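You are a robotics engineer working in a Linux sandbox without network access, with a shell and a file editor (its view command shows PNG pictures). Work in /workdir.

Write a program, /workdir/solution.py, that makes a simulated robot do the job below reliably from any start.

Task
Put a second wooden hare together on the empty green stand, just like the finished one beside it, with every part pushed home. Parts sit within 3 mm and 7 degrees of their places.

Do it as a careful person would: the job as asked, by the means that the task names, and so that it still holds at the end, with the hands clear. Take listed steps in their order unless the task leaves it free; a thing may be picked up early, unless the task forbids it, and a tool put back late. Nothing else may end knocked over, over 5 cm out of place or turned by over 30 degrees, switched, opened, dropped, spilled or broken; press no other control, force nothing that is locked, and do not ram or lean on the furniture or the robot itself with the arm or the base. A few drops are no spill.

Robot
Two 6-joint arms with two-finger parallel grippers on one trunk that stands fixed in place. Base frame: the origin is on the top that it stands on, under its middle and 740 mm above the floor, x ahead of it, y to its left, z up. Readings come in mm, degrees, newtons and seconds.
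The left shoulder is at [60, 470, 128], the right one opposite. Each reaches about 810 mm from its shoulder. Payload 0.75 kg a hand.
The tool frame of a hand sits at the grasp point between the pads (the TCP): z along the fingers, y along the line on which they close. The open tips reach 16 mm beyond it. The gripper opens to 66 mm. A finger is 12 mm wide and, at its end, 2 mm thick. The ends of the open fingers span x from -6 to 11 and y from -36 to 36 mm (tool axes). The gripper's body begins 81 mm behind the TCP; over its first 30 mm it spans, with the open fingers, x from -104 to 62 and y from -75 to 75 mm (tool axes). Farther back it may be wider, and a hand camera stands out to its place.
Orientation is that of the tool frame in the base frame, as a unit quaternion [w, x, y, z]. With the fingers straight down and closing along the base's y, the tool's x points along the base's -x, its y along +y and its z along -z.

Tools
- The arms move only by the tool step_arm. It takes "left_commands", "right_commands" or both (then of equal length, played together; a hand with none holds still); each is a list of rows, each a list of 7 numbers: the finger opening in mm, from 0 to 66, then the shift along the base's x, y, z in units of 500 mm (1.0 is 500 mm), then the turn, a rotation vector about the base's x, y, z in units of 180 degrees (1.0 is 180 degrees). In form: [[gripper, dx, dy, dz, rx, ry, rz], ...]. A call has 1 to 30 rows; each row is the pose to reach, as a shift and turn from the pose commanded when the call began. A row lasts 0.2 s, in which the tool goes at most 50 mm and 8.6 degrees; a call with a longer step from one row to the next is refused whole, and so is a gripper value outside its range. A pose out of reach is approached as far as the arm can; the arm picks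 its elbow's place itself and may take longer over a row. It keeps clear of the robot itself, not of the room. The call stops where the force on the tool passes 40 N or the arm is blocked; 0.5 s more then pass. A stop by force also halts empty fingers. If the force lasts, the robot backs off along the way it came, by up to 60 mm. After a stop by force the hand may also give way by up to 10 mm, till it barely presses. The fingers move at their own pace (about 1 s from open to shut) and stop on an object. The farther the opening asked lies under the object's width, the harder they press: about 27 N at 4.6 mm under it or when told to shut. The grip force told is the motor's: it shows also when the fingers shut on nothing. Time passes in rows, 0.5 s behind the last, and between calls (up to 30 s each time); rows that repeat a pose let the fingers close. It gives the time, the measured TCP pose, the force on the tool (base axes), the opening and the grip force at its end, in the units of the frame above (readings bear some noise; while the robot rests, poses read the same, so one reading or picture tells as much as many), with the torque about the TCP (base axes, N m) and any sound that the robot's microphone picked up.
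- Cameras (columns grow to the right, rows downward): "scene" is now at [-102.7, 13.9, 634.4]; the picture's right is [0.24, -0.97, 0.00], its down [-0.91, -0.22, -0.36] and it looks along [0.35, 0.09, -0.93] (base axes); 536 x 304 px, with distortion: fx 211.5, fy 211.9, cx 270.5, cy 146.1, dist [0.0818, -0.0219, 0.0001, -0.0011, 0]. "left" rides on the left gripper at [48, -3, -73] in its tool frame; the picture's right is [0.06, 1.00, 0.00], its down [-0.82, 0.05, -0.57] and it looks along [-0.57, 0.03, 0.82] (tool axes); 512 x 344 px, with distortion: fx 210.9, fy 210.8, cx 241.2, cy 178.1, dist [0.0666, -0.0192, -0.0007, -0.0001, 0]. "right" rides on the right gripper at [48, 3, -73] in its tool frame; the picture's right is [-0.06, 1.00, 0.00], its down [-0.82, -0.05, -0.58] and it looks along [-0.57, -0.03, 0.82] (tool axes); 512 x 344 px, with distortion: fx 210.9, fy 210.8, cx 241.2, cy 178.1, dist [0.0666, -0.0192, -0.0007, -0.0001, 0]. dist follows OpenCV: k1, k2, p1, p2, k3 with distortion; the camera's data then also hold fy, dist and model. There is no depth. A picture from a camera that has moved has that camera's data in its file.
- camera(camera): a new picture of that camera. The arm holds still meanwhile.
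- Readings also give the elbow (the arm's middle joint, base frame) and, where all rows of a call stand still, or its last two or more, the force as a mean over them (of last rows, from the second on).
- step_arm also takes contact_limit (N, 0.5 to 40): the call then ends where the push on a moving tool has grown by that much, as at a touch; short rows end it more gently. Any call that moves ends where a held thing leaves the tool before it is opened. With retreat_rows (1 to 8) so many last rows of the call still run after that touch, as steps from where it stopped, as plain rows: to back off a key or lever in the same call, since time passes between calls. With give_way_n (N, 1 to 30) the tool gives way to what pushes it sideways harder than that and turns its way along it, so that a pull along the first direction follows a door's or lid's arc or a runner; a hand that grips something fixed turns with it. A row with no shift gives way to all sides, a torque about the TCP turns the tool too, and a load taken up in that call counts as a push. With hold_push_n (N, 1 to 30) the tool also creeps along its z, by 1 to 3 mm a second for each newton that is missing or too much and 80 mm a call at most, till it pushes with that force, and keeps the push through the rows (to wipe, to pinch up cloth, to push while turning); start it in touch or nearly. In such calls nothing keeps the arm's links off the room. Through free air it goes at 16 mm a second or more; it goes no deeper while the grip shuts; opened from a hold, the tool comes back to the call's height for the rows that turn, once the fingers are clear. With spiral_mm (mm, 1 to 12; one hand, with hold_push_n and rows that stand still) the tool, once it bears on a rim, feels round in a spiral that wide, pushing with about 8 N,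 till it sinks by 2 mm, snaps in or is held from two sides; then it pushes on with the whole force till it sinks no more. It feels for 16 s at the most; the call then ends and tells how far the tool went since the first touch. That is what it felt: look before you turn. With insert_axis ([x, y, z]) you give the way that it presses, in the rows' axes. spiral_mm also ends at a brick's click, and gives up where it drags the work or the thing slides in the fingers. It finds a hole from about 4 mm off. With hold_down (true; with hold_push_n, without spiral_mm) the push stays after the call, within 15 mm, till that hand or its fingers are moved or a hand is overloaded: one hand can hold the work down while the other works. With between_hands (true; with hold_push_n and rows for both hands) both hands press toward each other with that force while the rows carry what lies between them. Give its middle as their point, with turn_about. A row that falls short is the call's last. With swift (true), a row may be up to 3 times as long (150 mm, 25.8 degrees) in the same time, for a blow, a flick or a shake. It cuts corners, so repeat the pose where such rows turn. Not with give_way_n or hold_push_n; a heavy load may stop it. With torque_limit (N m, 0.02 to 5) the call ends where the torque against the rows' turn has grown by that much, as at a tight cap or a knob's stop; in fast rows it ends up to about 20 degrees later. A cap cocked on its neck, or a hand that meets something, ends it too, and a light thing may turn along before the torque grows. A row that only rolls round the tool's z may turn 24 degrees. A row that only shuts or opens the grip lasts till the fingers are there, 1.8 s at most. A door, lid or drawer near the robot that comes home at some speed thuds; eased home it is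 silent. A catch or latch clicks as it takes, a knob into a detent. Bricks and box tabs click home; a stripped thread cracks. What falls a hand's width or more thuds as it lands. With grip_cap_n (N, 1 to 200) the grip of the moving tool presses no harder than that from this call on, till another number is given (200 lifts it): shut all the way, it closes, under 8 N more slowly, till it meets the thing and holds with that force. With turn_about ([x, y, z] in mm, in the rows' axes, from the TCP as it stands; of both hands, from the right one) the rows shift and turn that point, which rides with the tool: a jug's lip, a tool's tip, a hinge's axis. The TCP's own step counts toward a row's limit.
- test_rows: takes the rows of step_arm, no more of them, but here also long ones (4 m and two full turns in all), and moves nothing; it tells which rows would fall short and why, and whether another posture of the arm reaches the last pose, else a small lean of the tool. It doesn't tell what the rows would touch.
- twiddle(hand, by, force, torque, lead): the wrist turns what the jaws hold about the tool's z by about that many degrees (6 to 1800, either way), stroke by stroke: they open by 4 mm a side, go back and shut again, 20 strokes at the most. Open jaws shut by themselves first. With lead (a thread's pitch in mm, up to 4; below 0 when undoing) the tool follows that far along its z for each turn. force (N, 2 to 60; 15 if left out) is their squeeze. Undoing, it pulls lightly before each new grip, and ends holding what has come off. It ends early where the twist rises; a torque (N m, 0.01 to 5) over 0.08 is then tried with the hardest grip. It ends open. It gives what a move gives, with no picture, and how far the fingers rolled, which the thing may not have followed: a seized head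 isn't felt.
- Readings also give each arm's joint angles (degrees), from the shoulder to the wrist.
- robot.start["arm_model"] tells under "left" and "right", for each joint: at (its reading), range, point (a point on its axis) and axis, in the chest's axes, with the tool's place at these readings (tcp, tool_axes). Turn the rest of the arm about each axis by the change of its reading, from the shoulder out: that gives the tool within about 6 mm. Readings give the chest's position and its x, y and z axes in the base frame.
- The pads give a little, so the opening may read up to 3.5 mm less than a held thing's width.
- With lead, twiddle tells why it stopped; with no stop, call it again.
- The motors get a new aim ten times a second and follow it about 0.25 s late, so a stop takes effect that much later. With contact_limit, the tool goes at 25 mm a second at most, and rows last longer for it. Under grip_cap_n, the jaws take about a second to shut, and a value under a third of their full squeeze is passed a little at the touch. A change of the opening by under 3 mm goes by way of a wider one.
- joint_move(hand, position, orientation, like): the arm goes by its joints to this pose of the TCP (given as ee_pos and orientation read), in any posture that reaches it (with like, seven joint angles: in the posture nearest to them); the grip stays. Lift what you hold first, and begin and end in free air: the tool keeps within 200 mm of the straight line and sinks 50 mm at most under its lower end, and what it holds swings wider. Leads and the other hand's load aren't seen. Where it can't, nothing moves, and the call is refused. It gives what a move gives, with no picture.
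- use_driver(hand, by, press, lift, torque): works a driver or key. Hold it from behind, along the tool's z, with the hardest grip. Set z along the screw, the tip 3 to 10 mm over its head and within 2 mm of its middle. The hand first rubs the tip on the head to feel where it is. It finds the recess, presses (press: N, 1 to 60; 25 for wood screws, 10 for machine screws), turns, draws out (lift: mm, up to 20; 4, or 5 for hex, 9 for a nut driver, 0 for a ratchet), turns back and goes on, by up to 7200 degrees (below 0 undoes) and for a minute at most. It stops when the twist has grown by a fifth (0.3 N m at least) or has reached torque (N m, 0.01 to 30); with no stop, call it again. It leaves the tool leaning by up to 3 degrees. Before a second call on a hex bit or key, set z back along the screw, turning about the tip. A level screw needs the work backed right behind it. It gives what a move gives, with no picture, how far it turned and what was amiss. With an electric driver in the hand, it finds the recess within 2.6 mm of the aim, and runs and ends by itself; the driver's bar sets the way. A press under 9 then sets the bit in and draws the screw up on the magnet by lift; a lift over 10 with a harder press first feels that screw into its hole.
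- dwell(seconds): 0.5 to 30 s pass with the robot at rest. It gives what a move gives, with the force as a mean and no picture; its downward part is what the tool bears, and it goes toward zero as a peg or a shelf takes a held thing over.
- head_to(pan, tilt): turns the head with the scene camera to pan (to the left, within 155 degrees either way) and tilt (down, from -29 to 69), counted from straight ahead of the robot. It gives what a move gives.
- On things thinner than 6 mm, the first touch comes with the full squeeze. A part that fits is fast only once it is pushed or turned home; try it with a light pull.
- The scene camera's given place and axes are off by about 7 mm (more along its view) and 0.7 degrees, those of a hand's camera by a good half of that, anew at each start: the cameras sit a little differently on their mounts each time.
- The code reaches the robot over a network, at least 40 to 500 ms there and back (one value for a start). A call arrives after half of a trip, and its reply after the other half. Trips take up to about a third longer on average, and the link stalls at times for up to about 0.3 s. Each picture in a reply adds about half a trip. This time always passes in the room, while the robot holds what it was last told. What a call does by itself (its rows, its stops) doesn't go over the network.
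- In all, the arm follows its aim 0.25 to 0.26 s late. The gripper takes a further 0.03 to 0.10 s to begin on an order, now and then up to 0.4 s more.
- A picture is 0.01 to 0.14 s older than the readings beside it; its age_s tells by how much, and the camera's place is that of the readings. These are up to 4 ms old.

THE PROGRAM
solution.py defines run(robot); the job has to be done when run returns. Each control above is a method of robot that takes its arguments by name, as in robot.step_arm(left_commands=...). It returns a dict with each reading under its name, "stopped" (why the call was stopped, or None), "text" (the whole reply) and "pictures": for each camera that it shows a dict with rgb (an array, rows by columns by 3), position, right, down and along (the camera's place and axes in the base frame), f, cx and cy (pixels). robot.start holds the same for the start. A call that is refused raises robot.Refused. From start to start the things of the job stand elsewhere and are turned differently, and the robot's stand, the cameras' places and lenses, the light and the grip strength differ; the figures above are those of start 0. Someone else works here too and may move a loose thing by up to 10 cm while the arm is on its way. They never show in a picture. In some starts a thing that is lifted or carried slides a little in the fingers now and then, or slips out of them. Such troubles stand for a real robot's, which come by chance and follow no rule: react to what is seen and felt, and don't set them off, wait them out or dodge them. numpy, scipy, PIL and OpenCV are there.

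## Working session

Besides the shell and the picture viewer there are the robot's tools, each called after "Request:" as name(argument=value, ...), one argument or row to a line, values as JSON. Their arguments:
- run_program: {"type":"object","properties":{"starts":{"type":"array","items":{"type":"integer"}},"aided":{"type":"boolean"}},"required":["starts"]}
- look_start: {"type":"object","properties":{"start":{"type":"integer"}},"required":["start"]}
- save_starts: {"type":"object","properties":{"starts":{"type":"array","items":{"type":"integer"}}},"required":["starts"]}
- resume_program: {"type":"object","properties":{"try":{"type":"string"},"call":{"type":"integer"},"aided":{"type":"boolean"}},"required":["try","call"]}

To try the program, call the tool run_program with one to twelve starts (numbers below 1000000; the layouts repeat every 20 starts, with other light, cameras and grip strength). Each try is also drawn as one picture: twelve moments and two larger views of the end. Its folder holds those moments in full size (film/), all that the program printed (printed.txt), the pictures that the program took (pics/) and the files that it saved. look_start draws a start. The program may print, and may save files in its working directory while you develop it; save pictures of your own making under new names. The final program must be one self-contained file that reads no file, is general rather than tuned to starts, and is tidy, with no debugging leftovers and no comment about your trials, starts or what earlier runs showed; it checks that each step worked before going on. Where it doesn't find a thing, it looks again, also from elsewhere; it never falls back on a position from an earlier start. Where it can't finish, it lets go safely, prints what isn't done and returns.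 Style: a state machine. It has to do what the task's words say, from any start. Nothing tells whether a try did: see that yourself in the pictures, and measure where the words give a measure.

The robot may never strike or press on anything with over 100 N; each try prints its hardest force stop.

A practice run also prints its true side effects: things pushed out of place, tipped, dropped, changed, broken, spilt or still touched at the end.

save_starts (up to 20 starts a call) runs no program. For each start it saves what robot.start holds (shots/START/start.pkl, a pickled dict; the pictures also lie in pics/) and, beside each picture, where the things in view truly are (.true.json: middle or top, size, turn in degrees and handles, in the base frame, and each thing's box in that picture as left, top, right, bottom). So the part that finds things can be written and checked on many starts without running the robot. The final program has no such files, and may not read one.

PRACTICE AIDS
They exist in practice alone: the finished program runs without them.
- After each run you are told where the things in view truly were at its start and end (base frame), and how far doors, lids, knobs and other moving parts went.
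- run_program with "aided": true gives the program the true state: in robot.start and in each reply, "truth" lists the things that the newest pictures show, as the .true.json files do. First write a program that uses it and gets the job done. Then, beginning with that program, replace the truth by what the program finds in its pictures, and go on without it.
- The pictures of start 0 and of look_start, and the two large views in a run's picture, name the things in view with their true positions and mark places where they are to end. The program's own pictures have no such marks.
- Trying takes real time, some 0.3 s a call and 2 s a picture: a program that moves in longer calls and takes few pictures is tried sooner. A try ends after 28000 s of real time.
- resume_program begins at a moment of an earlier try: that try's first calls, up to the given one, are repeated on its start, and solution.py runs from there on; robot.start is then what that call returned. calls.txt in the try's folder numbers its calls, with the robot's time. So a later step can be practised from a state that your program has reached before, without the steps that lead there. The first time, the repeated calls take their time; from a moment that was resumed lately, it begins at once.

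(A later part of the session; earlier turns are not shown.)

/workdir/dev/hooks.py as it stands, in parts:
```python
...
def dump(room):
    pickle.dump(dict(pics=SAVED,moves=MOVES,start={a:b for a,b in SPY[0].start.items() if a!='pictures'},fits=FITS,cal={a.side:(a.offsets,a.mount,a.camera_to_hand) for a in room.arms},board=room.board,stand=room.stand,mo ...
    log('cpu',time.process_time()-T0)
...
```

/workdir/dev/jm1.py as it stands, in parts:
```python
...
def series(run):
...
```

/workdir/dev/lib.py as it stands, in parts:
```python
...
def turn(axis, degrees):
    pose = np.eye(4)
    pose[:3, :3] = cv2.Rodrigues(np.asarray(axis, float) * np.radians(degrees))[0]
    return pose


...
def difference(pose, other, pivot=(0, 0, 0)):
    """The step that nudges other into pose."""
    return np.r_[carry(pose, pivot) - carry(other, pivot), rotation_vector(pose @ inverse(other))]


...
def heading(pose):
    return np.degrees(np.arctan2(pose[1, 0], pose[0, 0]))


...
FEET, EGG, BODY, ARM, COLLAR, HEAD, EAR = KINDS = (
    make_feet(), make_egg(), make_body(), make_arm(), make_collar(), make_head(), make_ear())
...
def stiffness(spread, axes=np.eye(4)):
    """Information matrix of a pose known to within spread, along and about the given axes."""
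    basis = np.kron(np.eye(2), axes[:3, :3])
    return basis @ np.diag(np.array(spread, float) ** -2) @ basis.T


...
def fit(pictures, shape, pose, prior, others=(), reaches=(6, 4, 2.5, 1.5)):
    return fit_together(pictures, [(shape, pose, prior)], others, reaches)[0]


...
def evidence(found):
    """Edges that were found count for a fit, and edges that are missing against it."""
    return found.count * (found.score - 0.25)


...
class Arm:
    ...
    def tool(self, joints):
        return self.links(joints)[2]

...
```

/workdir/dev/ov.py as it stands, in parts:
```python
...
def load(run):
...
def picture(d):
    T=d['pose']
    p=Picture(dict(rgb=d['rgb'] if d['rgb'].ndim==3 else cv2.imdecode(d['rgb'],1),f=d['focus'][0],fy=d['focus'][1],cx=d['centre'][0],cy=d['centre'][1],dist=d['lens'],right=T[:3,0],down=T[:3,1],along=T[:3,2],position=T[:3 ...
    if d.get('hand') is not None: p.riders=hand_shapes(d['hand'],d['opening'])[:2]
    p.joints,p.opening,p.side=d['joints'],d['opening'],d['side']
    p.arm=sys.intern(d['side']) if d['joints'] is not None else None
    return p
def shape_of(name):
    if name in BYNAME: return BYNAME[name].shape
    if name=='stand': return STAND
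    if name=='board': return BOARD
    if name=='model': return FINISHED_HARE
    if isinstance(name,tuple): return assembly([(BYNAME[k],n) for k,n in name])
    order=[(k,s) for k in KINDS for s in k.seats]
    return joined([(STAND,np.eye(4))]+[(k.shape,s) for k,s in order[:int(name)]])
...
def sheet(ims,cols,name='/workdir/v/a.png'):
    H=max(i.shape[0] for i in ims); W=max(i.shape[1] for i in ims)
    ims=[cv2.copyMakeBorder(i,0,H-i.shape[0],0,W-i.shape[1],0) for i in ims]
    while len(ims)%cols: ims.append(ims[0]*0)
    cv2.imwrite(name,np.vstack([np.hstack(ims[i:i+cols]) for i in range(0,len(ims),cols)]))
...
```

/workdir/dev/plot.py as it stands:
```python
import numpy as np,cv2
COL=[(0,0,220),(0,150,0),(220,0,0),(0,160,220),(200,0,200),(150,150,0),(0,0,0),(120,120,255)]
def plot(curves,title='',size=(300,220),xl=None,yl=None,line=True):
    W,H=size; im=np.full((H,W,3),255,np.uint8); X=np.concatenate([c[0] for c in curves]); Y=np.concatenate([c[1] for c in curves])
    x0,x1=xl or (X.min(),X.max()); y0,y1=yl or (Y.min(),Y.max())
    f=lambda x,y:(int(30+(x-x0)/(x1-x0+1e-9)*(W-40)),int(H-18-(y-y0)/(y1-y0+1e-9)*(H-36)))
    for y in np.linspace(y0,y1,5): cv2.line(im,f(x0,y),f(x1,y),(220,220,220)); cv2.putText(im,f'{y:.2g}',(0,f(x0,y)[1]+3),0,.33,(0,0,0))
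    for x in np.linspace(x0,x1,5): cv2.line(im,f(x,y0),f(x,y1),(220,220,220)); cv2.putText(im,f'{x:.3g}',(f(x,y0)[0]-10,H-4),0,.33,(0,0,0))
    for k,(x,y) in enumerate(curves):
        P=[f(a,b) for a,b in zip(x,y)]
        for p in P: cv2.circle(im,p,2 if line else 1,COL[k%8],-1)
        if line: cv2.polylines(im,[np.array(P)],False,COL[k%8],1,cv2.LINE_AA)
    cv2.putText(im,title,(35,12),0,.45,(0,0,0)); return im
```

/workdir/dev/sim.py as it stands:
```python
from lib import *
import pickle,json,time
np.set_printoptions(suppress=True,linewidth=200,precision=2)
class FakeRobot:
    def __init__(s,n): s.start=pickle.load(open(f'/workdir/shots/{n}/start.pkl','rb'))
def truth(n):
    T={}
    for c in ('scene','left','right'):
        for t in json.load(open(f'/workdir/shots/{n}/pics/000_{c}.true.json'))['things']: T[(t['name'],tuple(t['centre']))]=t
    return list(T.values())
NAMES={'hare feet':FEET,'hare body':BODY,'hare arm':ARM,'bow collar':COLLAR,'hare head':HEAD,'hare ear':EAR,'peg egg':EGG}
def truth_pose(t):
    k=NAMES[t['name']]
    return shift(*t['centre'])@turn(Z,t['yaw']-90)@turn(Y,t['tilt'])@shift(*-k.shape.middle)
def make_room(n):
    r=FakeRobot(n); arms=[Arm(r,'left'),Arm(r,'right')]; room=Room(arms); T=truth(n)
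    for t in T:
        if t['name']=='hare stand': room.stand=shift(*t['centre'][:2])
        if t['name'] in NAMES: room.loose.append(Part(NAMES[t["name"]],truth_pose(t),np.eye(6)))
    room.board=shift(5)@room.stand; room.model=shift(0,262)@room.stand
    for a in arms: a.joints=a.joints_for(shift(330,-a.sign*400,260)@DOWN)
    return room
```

View /workdir/v/a.png

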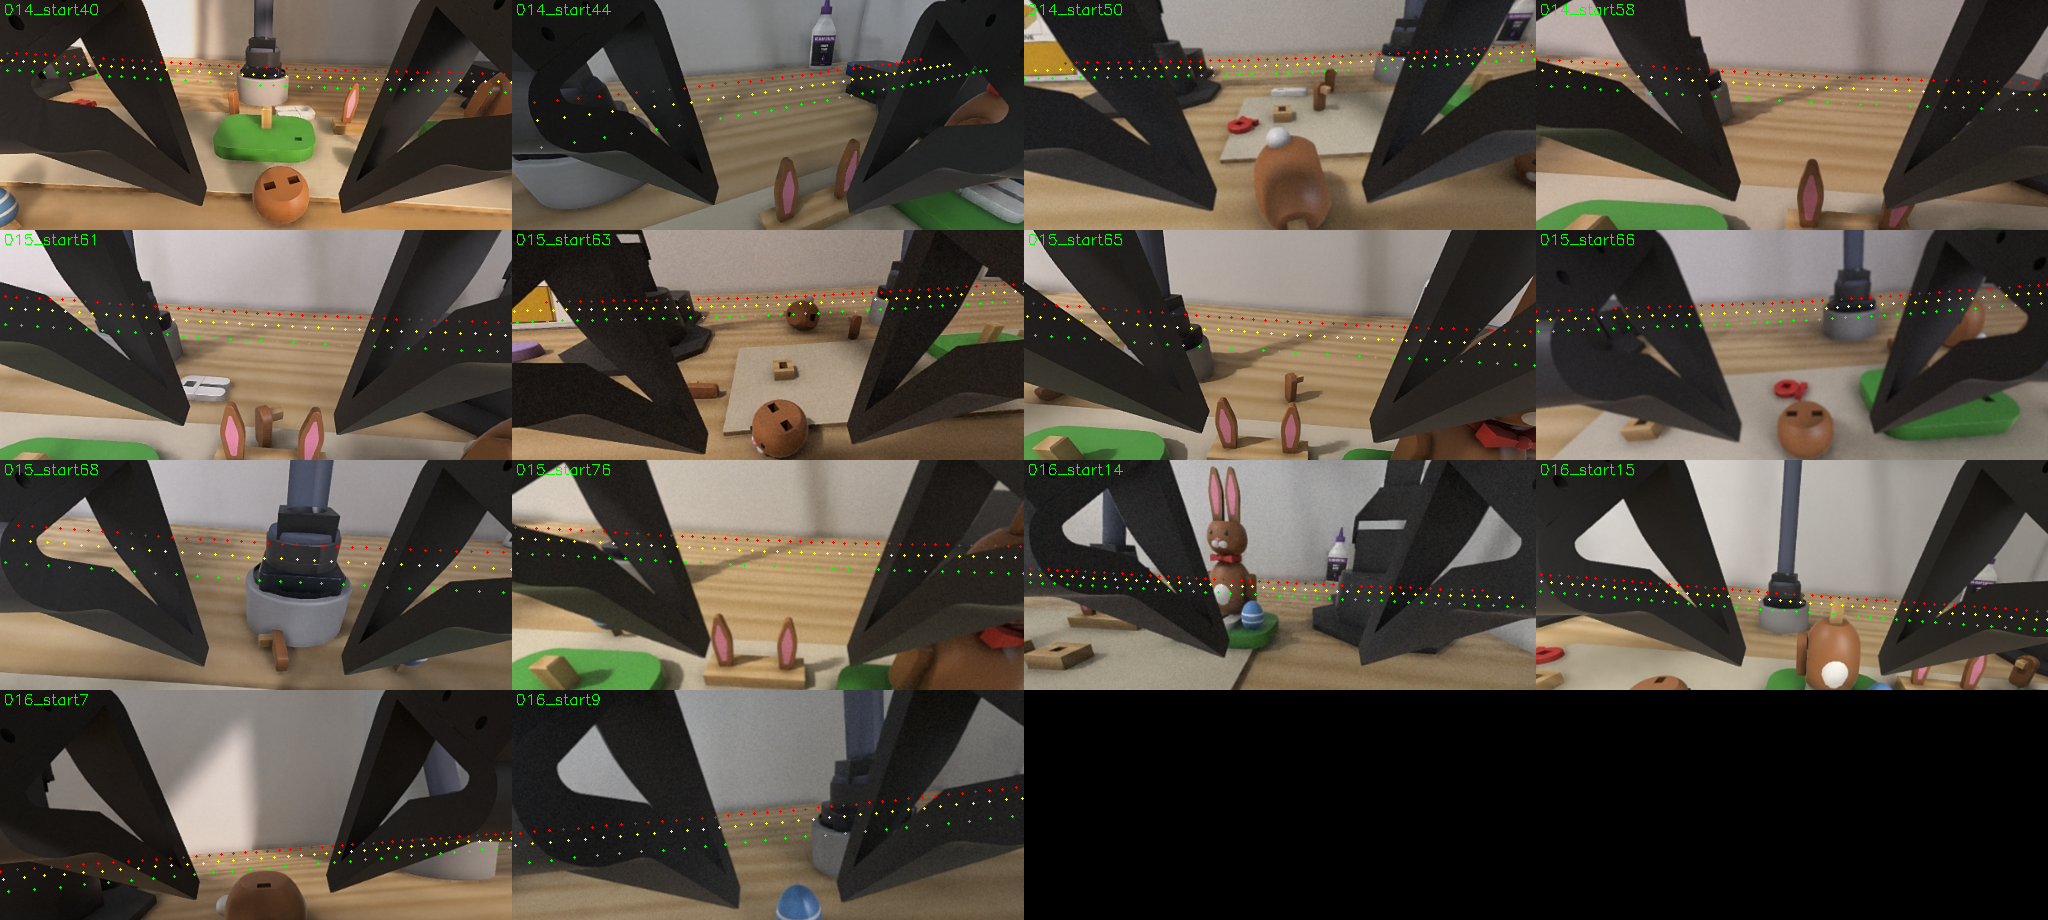

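```bash
cd /workdir/dev; export OMP_NUM_THREADS=1; cat > jm3.py <<'E'
from jm1 import *
from plot import plot
def torques(run,side):
    D=pickle.load(open(f'/workdir/runs/{run}/dump.pkl','rb')); a,n,C,Q,R,L,F,W=series(run)[side]; reps={m[0]:m[2] for m in D['moves']}; T=[np.zeros(6)]
    for k,q in zip(n[1:],Q[1:]):
        J=np.array([difference(a.tool(q+.01*e),a.tool(q))/.01 for e in np.eye(6)]); J[:,:3]*=180/np.pi/1000
        T.append(-J@np.r_[reps[k][side+'_force'],reps[k][side+'_moment']])
    return a,n,C,Q,R,L,np.array(T)
if __name__=='__main__':
  ims=[]
  for s,side in ((15,'left'),(15,'right'),(14,'right')):
    a,n,C,Q,R,L,T=torques(f'017_start{s}',side); seg=np.cumsum(L>40); dq=np.diff(Q,axis=0,prepend=Q[:1])
    G=[np.where(seg==g)[0] for g in np.unique(seg) if (seg==g).sum()>15]
    for j in range(6): ims.append(plot([((C-Q)[I,j],T[I,j]) for I in G],f'{s} {side} q{j+1} tau vs r',(330,200),line=False))
    for j in range(6): ims.append(plot([(dq[I,j].clip(-1,1),T[I,j]) for I in G],f'tau vs dq',(330,200),line=False))
  sheet(ims,6)
E
python jm3.py; python - <<'E'
import pickle
D=pickle.load(open('/workdir/runs/017_start15/dump.pkl','rb')); print(D['moves'][20][2])
E
```

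```text
{'stopped': None, 'time': 26.7, 'left_ee_pos': [236.2, -21.9, 248.2], 'left_orientation': [0.072, 0.692, 0.713, -0.085], 'left_force': [-1.0, 1.6, -0.6], 'left_moment': [-0.02, 0.03, -0.03], 'left_gripper_width': 65.9, 'left_gripper_force': 0.0, 'left_joint angles': [68.2, 27.7, 0.0, 47.4, 5.4, 93.4, -19.3], 'left_elbow': [131.0, 290.9, 366.0], 'right_ee_pos': [329.9, -430.6, 292.5], 'right_orientation': [-0.002, -0.001, 1.0, 0.01], 'right_force': [2.2, 0.5, 0.2], 'right_moment': [-0.04, 0.05, -0.04], 'right_gripper_width': 65.9, 'right_gripper_force': 0.0, 'right_joint angles': [7.5, -15.2, 0.0, 93.9, 1.2, 101.4, 7.6], 'right_elbow': [38.8, -473.2, 433.1], "left joints allow a turn about the tool's z of": [150.0, -190.0], 'chest position': [0.2, -0.1, 128.2], 'chest axes': [[1.0, 0.0, 0.0], [0.0, 1.0, 0.0], [0.0, 0.0, 1.0]], 'head pan, tilt': [5.3, 62.9]}
```

View /workdir/v/a.png

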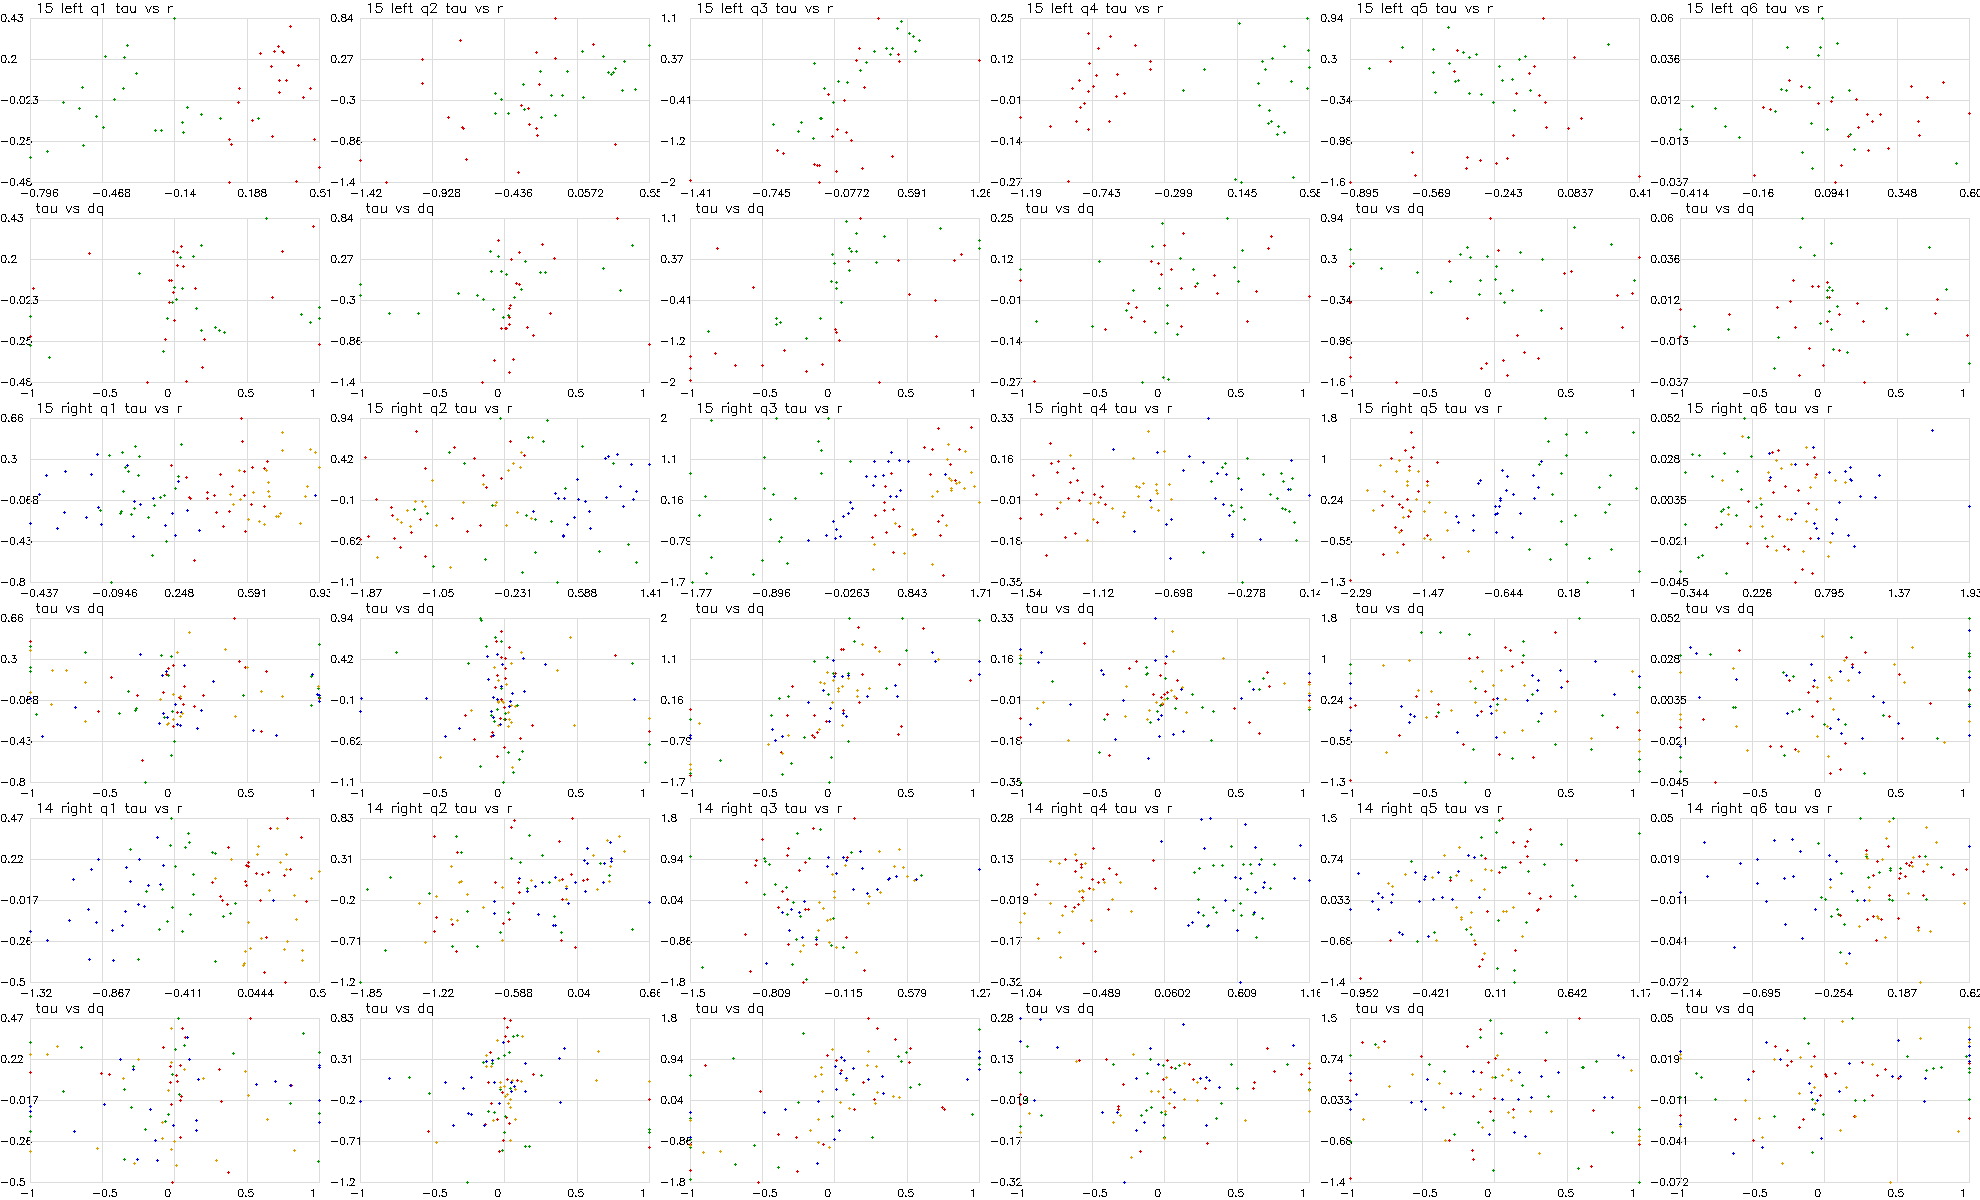

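```bash
cd /workdir/dev; export OMP_NUM_THREADS=1; cat > eg1.py <<'E'
from ov import *
ims=[]
def tyaw(d):
    t=[t for t in d['truth'] if t['name']=='peg egg']; return (t[0]['yaw']+45)%90-45 if t else np.nan
for run in ('016_start7','016_start9','016_start14','016_start15'):
    D=load(run); F=[f for f in D['fits'] if f['name']=='egg' and f['tag'] in('held','loose')]; last=-9; n=0
    hare={f['pics'][-1]:f for f in D['fits'] if f['tag']=='hare'}
    for f in F:
        i=f['pics'][-1]; n=n+1 if i==last+1 else 0; last=i
        if n not in (1,2,3,4): continue
        d=D['pics'][i]; p=picture(d); others=[(shape_of(hare[i]['name']),hare[i]['pose'])] if i in hare else []
        R=[fit([p],EGG.shape,f['pose']@turn(Z,a),stiffness((1,1,1,2,2,10)),others,(3,2,1.5,1.5)) for a in range(0,90,15)]
        r=max(R,key=evidence); e=lambda T:(heading(T)-tyaw(d)+45)%90-45
        print(run,i,f['tag'],'hare' if i in hare else '    ',f'true {tyaw(d):4.0f} was {e(f["pose"]):6.1f} now {e(r.pose):6.1f}',np.round([e(r.pose) for r in R]),np.round([evidence(r)-evidence(R[0]) for r in R],1))
E
python eg1.py
```

```text
016_start7 54 loose      true  -24 was   22.9 now   -6.5 [ 25.  38. -38. -25.  -6.   7.] [ 0.  -1.3 -1.1 -0.5  0.6 -0.1]
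016_start7 55 held      true  -24 was   -7.5 now    6.6 [ -9.   7.  21.  38. -38. -22.] [ 0.   0.  -0.5 -1.4 -0.7 -0.9]
016_start7 56 held hare true    7 was   -7.5 now   -7.5 [ -7.   7.  21.  38. -37. -22.] [ 0.  -1.6 -6.6 -4.4 -6.9 -5.2]
016_start7 57 held hare true    8 was   -7.8 now    6.4 [ -8.   6.  18.  37. -38. -21.] [ 0.   0.4 -0.1 -5.7 -8.3 -5.8]
016_start7 104 loose      true   13 was  -13.7 now   -0.8 [ -8.  -1.  13.  30. -41. -28.] [ 0.   0.4 -3.2 -6.  -4.6 -5.4]
016_start7 105 held      true   13 was    0.1 now   -0.6 [ -1.  12.  29.  45. -29. -14.] [ 0.  -5.4 -7.4 -7.  -7.7 -4.3]
016_start7 106 held hare true    0 was    0.3 now   -0.3 [ -0.  14.  31. -44. -31. -11.] [ 0.  -6.2 -9.2 -7.9 -9.1 -4.2]
016_start7 107 held hare true    1 was   -0.4 now   -1.6 [ -2.  13.  27. -42. -31. -13.] [  0.   -7.  -10.1  -8.3  -6.6  -5.1]
016_start9 59 loose      true  -15 was    3.6 now  -13.7 [  2.  21.  35. -41. -27. -14.] [ 0.   0.2 -0.1 -0.2  0.1  0.8]
016_start9 60 held      true  -16 was  -10.8 now  -11.7 [-12.   4.  19.  34. -41. -25.] [ 0.  -3.1 -2.5 -2.7 -4.3 -2.1]
016_start9 61 held hare true   10 was  -10.6 now    2.0 [-10.   2.  19.  37. -40. -26.] [ 0.   4.6 -1.6 -3.9 -6.  -4.8]
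016_start9 62 held hare true   10 was  -10.5 now    2.0 [-10.   2.  19.  36. -42. -27.] [ 0.   4.6 -2.4 -4.2 -7.6 -4.6]
016_start9 106 loose      true   40 was  -10.5 now    6.3 [-12.   6.  23.  37. -40. -27.] [ 0.   0.7 -0.6  0.7  0.4 -0.2]
016_start9 107 held      true   40 was  -26.0 now  -12.0 [-26. -12.   2.  16.  35. -40.] [ 0.   1.1  0.1 -0.2 -0.5  0.1]
016_start9 108 held      true   25 was  -25.6 now  -11.1 [-26. -11.   4.  19.  37. -39.] [ 0.   0.6 -0.7  0.2 -0.4 -0.4]
016_start9 109 held      true  -34 was  -26.1 now  -11.7 [-26. -12.   2.  16.  35. -40.] [ 0.   0.9 -0.5 -0.9 -1.3 -0.4]
016_start9 113 loose      true  -34 was  -26.0 now   22.6 [-26. -12.   6.  23.  36. -40.] [0.  0.8 0.8 1.2 0.3 0.2]
016_start9 114 held      true  -34 was    3.3 now    0.9 [  1.  17.  36. -41. -27. -13.] [ 0.  -2.9 -1.5 -2.1 -2.1 -1.9]
016_start9 115 held hare true   -4 was    3.4 now    0.2 [  0.  13.  34. -40. -28. -14.] [  0.   -7.6 -12.1  -8.2  -7.1  -6. ]
016_start9 116 held hare true   -3 was    2.5 now    0.1 [  0.  14.  34. -41. -28. -15.] [ 0.  -7.2 -9.8 -9.6 -7.8 -5. ]
016_start9 160 loose      true   28 was    1.9 now   -0.5 [ -0.  18.  33. -42. -27. -13.] [ 0.  -2.4 -2.8 -2.  -1.9 -0.6]
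016_start9 161 held      true   29 was  -13.5 now    0.5 [-12.   1.  17.  33. -41. -26.] [0.  1.1 0.2 0.4 0.1 0.2]
016_start9 162 held hare true   13 was  -14.0 now    1.6 [-14.   2.  14.  30. -43. -30.] [ 0.   2.4 -1.8 -4.6 -3.3 -1.9]
016_start9 163 held hare true   12 was  -13.1 now    2.9 [-13.   3.  14.  31. -42. -28.] [ 0.   3.6 -0.6 -3.2 -3.  -3.6]
016_start9 209 loose      true  -16 was  -13.5 now   14.1 [-13.   1.  14.  31. -42. -27.] [ 0.   0.9  1.9 -0.6 -0.3 -0.3]
016_start9 210 held      true  -16 was    0.8 now   14.8 [ -0.  15.  29. -44. -27. -14.] [ 0.   0.4 -1.3 -2.  -1.9 -0.5]
016_start9 211 held hare true    1 was    1.3 now   -0.2 [ -0.  11.  31. -42. -26. -13.] [ 0.  -5.9 -7.7 -9.1 -7.7 -5.1]
016_start9 212 held hare true    2 was    0.9 now    1.2 [  1.  13.  30.  45. -28. -15.] [ 0.  -0.9 -4.2 -3.2 -2.6 -1.3]
016_start14 54 loose      true   -6 was    4.6 now    4.2 [  4.  19.  35. -40. -27. -14.] [ 0.  -1.3 -2.1 -0.5 -1.  -1.1]
016_start14 55 held      true   -6 was    4.6 now    0.6 [  1.  18.  35. -41. -27. -12.] [ 0.  -2.1 -3.3 -3.7 -3.9 -2.7]
016_start14 56 held hare true   -6 was    4.8 now    0.6 [  1.  14.  36. -39. -26.  -6.] [ 0.  -2.3 -7.4 -8.2 -7.3 -0.4]
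016_start14 57 held hare true   -6 was    4.8 now    4.8 [  5.  12.  38. -40. -26. -11.] [ 0.  -0.5 -9.3 -8.7 -8.1 -6.8]
016_start14 102 loose      true   -6 was    5.7 now    3.0 [  3.  22.  37. -39. -25. -12.] [ 0.  -1.1 -0.8 -1.9 -2.  -1.6]
016_start14 103 held      true   -5 was    4.3 now    2.8 [  3.  17.  33. -44. -25. -10.] [ 0.  -4.3 -5.2 -4.7 -3.  -2.2]
016_start14 104 held hare true   -7 was    5.2 now    3.7 [  4.  21.  36. -41. -26.  -7.] [ 0.  -5.4 -7.6 -7.4 -7.7 -2.8]
016_start14 105 held hare true   -8 was    4.9 now   -0.7 [ -1.  22.  37. -41. -26.  -2.] [  0.  -14.3 -12.3 -11.7 -12.5  -0.3]
016_start15 52 loose      true    5 was   -6.6 now   -9.2 [ -9.   9.  24.  37. -37. -23.] [ 0.  -0.4 -0.  -0.8 -1.2 -0.9]
016_start15 53 held      true    6 was   -7.1 now   -6.8 [ -7.   8.  26.  39. -36. -21.] [ 0.  -0.7 -0.6 -1.7 -1.5 -0.6]
016_start15 54 held hare true    8 was   -6.9 now    5.5 [ -4.   6.  25.  38. -37. -23.] [ 0.   0.7 -8.8 -8.7 -8.2 -7.5]
016_start15 55 held hare true    8 was   -7.0 now    2.6 [ -4.   3.  23.  39. -35. -22.] [  0.    1.6  -9.6 -10.4  -9.7 -10.1]
016_start15 101 loose      true  -16 was  -12.3 now    0.6 [-12.   1.  17.  33. -41. -26.] [ 0.   1.1 -2.3 -3.4 -2.3 -2.2]
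016_start15 102 held      true  -16 was    2.5 now   -0.1 [ -0.  16.  31. -43. -27. -10.] [  0.   -9.1 -11.  -12.1 -10.1  -6.5]
016_start15 103 held      true   27 was    2.8 now    0.3 [  0.  16.  31. -42. -27. -11.] [ 0.  -6.1 -8.  -7.8 -6.1 -3.7]
016_start15 104 loose      true   27 was    2.7 now  -27.4 [  3.  18.  33. -41. -27. -13.] [ 0.  -0.2 -0.6  0.7  1.2  0.6]
016_start15 107 loose      true   27 was    2.8 now    1.3 [  1.  18.  34. -40. -27. -12.] [ 0.  -2.1 -2.2 -2.2 -1.9 -0.7]
016_start15 108 held      true   27 was  -12.4 now    0.0 [-12.   0.  17.  35. -40. -27.] [ 0.   3.1 -0.2 -1.3 -1.9 -2. ]
016_start15 109 held hare true   14 was  -11.9 now    4.4 [ -8.   4.  17.  35. -40. -25.] [ 0.   0.8 -4.1 -6.2 -6.2 -6.7]
016_start15 110 held hare true   14 was  -11.6 now    0.6 [ -8.   1.  21.  34. -41. -27.] [ 0.   1.3 -6.9 -8.5 -9.2 -7.5]
016_start15 153 loose      true   11 was  -10.8 now    4.1 [-12.   4.  20.  36. -40. -26.] [ 0.   3.5 -1.4 -0.8 -1.9 -1.6]
016_start15 154 held      true   11 was    3.6 now    1.4 [  1.  16.  35. -41. -25.  -9.] [  0.   -9.6 -11.7 -10.3  -8.2  -6.5]
016_start15 155 held hare true   -2 was    3.4 now    3.4 [  3.  16.  36. -40. -26. -10.] [ 0.  -1.3 -3.7 -3.9 -5.4 -2.3]
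016_start15 156 held hare true   -2 was    3.8 now    2.4 [  2.  17.  36. -39. -24.  -9.] [ 0.  -7.3 -7.1 -8.1 -8.5 -3.6]
```

```bash
cd /workdir; wc -l src/*; ls dev; cat src/a_geometry.py src/b_shapes.py
```

```text
   85 src/a_geometry.py
  139 src/b_shapes.py
  213 src/c_parts.py
  322 src/d_vision.py
  257 src/e_arm.py
  145 src/f_room.py
  142 src/g_planner.py
  294 src/h_finder.py
  314 src/i_job.py
 1911 total
an10.py
an11.py
an3.pkl
an3.py
an3b.py
an4.py
an5.py
an6.pkl
an6.py
an7.py
an8.py
an9.py
ba1.pkl
ba1.py
ba2.py
base.py
build.py
det1.py
e1.py
e2.py
e3.py
e4.py
e5.py
e6.py
e7.py
eg1.py
fit_finger.py
fit_hare.py
fit_parts.py
fit_stand.py
hooks.py
id1.pkl
id1.py
jm1.py
jm2.py
jm3.py
lg.sh
lib.py
models0.py
mont.py
ov.py
paint.npy
par0.pkl
par1.pkl
pl1.py
plot.py
pt1.py
pt2.py
sf.py
sf_all.py
sf_board.py
sf_body.py
sf_hare.py
show.py
show2.py
sim.py
sl1.py
t1.py
t2.py
t3.py
t4.py
t5.py
t6.py
trk.py
vis0.py
wall1.py
x1.py
x2.py
x3.py
x4.py
"""Puts the second wooden hare together on the empty green stand.

Lengths are in mm, angles in degrees, and poses are 4 x 4 matrices in the base frame.
"""
import copy
from collections import Counter, namedtuple
from dataclasses import dataclass
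from functools import cached_property, lru_cache
from itertools import islice, product
from operator import itemgetter

import cv2
import numpy as np
from scipy.interpolate import CubicSpline
from scipy.linalg import block_diag
from scipy.ndimage import gaussian_filter, gaussian_filter1d, maximum_filter, uniform_filter1d
from scipy.optimize import least_squares
from scipy.spatial import ConvexHull
from scipy.spatial.transform import Rotation
from scipy.special import softmax

# ---------------------------------------------------------------- geometry

X, Y, Z = np.eye(3)


def shift(x=0.0, y=0.0, z=0.0):
    pose = np.eye(4)
    pose[:3, 3] = x, y, z
    return pose


def turn(axis, degrees):
    pose = np.eye(4)
    pose[:3, :3] = cv2.Rodrigues(np.asarray(axis, float) * np.radians(degrees))[0]
    return pose


def frame(rotation, origin):
    pose = shift(*origin)
    pose[:3, :3] = rotation
    return pose


def inverse(pose):
    return frame(pose[:3, :3].T, -pose[:3, :3].T @ pose[:3, 3])


def carry(pose, points):
    return np.asarray(points) @ pose[:3, :3].T + pose[:3, 3]


def rotation_vector(matrix):
    return Rotation.from_matrix(matrix[:3, :3]).as_rotvec(degrees=True)


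def nudge(pose, step, pivot=(0, 0, 0)):
    """The pose shifted by step[:3] and turned by step[3:] about a point of its own."""
    rotation = turn(step[3:], 1)[:3, :3] @ pose[:3, :3]
    return frame(rotation, carry(pose, pivot) + step[:3] - rotation @ pivot)


def difference(pose, other, pivot=(0, 0, 0)):
    """The step that nudges other into pose."""
    return np.r_[carry(pose, pivot) - carry(other, pivot), rotation_vector(pose @ inverse(other))]


def norm(vectors):
    return np.linalg.norm(vectors, axis=-1)


def unit(vectors):
    return vectors / np.maximum(norm(vectors), 1e-9)[..., None]


def angle_between(a, b):
    return np.degrees(np.arccos(np.clip(unit(a) @ unit(b), -1, 1)))


def heading(pose):
    return np.degrees(np.arctan2(pose[1, 0], pose[0, 0]))


def levelled(pose):
    return shift(*pose[:2, 3]) @ turn(Z, heading(pose))
# ---------------------------------------------------------------- shapes

GREEN, RED, BROWN, WOOD, WHITE, BLUE, DARK, PINK, BLACK, GREY, OAK = range(11)
Piece = namedtuple("Piece", "corners paint planes middle radius")
Mark = namedtuple("Mark", "corners paint normals piece")


class Shape:
    """A rigid thing: convex pieces, and marks (holes and patches of paint) drawn on them."""

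    def __init__(self, pieces, marks=()):
        loops = [np.asarray(item[0], float) for item in (*pieces, *marks)]
        self.points = np.vstack(loops)
        ends = np.cumsum([0] + [len(loop) for loop in loops])
        spans = [np.arange(a, b) for a, b in zip(ends, ends[1:])]
        self.pieces = []
        for span, (_, paint) in zip(spans, pieces):
            points = self.points[span]
            planes = np.unique(ConvexHull(points).equations.round(4), axis=0)
            middle = (points.min(0) + points.max(0)) / 2
            self.pieces.append(Piece(span, paint, planes, middle, norm(points - middle).max()))
        self.marks = [Mark(span, paint, np.broadcast_to(normals, (len(span), 3)), piece)
                      for span, (_, paint, normals, piece) in zip(spans[len(pieces):], marks)]
        self.low, self.high = self.points.min(0), self.points.max(0)
        self.middle = (self.low + self.high) / 2
        self.radius = norm(self.points - self.middle).max()

    @cached_property
    def skin(self):
        """Points about 4 mm apart along the edges of the pieces."""
        points = []
        for piece in self.pieces:
            corners = self.points[piece.corners]
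            points.append(corners)
            sides = np.unique(np.sort(ConvexHull(corners).simplices[:, [0, 1, 1, 2, 2, 0]].reshape(-1, 2)), axis=0)
            points += [np.linspace(a, b, int(norm(b - a) / 4) + 2) for a, b in corners[sides] if norm(b - a) > 6]
        points = np.vstack(points)
        return points[np.unique((points / 3).round(), axis=0, return_index=True)[1]]

    def distance(self, points, horizon):
        """How near the points come (negative inside), if that is under horizon."""
        points = points[np.maximum(self.low - points, points - self.high).max(1) < horizon]
        for piece in self.pieces:
            near = points[norm(points - piece.middle) < piece.radius + max(horizon, 0)]
            if len(near):
                horizon = min(horizon, (near @ piece.planes[:, :3].T + piece.planes[:, 3]).max(1).min())
        return horizon


def joined(things):
    """One shape out of several, each at its pose."""
    pieces, marks = [], []
    for shape, pose in things:
        points = carry(pose, shape.points)
        marks += [(points[m.corners], m.paint, m.normals @ pose[:3, :3].T, m.piece + len(pieces)) for m in shape.marks]
        pieces += [(points[piece.corners], piece.paint) for piece in shape.pieces]
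    return Shape(pieces, marks)


def resting(shape, up):
    """The pose of a shape that lies with this side up and its middle over the origin."""
    pose = frame(Rotation.align_vectors([Z], [up])[0].as_matrix(), (0, 0, 0))
    return shift(*-carry(pose, shape.middle)) @ pose


def clearance(movers, obstacles, horizon=20.0):
    """The least gap between two lists of placed shapes, if that is under horizon."""
    for shape, pose in movers:
        for other, place in obstacles:
            between = inverse(place) @ pose
            middle = carry(between, shape.middle)
            if norm(middle - middle.clip(other.low, other.high)) < shape.radius + max(horizon, 0):
                horizon = other.distance(carry(between, shape.skin), horizon)
                horizon = shape.distance(carry(inverse(between), other.skin), horizon)
    return horizon


def rectangle(x, y, length, width=None):
    half = np.array([length, length if width is None else width]) / 2
    return np.array([[1, 1], [-1, 1], [-1, -1], [1, -1]]) * half + [x, y]


def rounded(x0, x1, y0, y1, radii, steps=5):
    arcs = []
    corners = [(x1, y1, 1, 1), (x0, y1, -1, 1), (x0, y0, -1, -1), (x1, y0, 1, -1)]
    for quarter, ((x, y, sx, sy), r) in enumerate(zip(corners, radii)):
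        a = (quarter + np.linspace(0, 1, steps + 1)) * np.pi / 2
        arcs.append(np.c_[x - sx * r + r * np.cos(a), y - sy * r + r * np.sin(a)])
    return np.vstack(arcs)


def circle(radius, steps=32):
    a = np.arange(steps) * 2 * np.pi / steps
    return np.c_[np.cos(a), np.sin(a)] * radius


def level(outline, z):
    return np.c_[outline, np.full(len(outline), z)]


def prism(outline, z0, z1):
    return np.vstack([level(outline, z0), level(outline, z1)])


def slab(outline, z0, z1, bevel=0.7):
    """A prism with bevelled rims."""
    tangents = unit(np.roll(outline, -1, 0) - np.roll(outline, 1, 0))
    normals = tangents[:, ::-1] * [1, -1]
    face = outline - bevel * normals * np.sign(np.sum(normals * (outline - outline.mean(0)), 1))[:, None]
    return np.vstack([prism(face, z0, z1), prism(outline, z0 + bevel, z1 - bevel)])


def box(x0, x1, y0, y1, z0, z1):
    return prism(np.array([[x0, y0], [x1, y0], [x1, y1], [x0, y1]]), z0, z1)


def peg(length, width, root, tip, x=0.0, y=0.0):
    """A square peg with a chamfered tip."""
    shoulder = tip - 1.5 * np.sign(tip - root)
    return np.vstack([prism(rectangle(x, y, length, width), root, shoulder),
                      level(rectangle(x, y, length - 2, width - 2), tip)])


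def turned(heights, radii, steps=32):
    return np.vstack([level(circle(r, steps), z) for z, r in zip(heights, radii)])


def barrel(heights, radii, rings=13, steps=32):
    """A turned piece with a smooth profile through these radii."""
    share = -np.cos(np.linspace(0.35, np.pi - 0.35, rings))
    z = np.interp(share, share[[0, -1]], [heights[0], heights[-1]])
    return turned(z, np.sqrt(CubicSpline(heights, np.square(radii))(z)), steps)


def ball(middle, radius, steps=12):
    a = np.linspace(0.2, np.pi - 0.2, steps // 2 + 1)
    return turned(np.cos(a), np.sin(a), steps) * radius + middle
```

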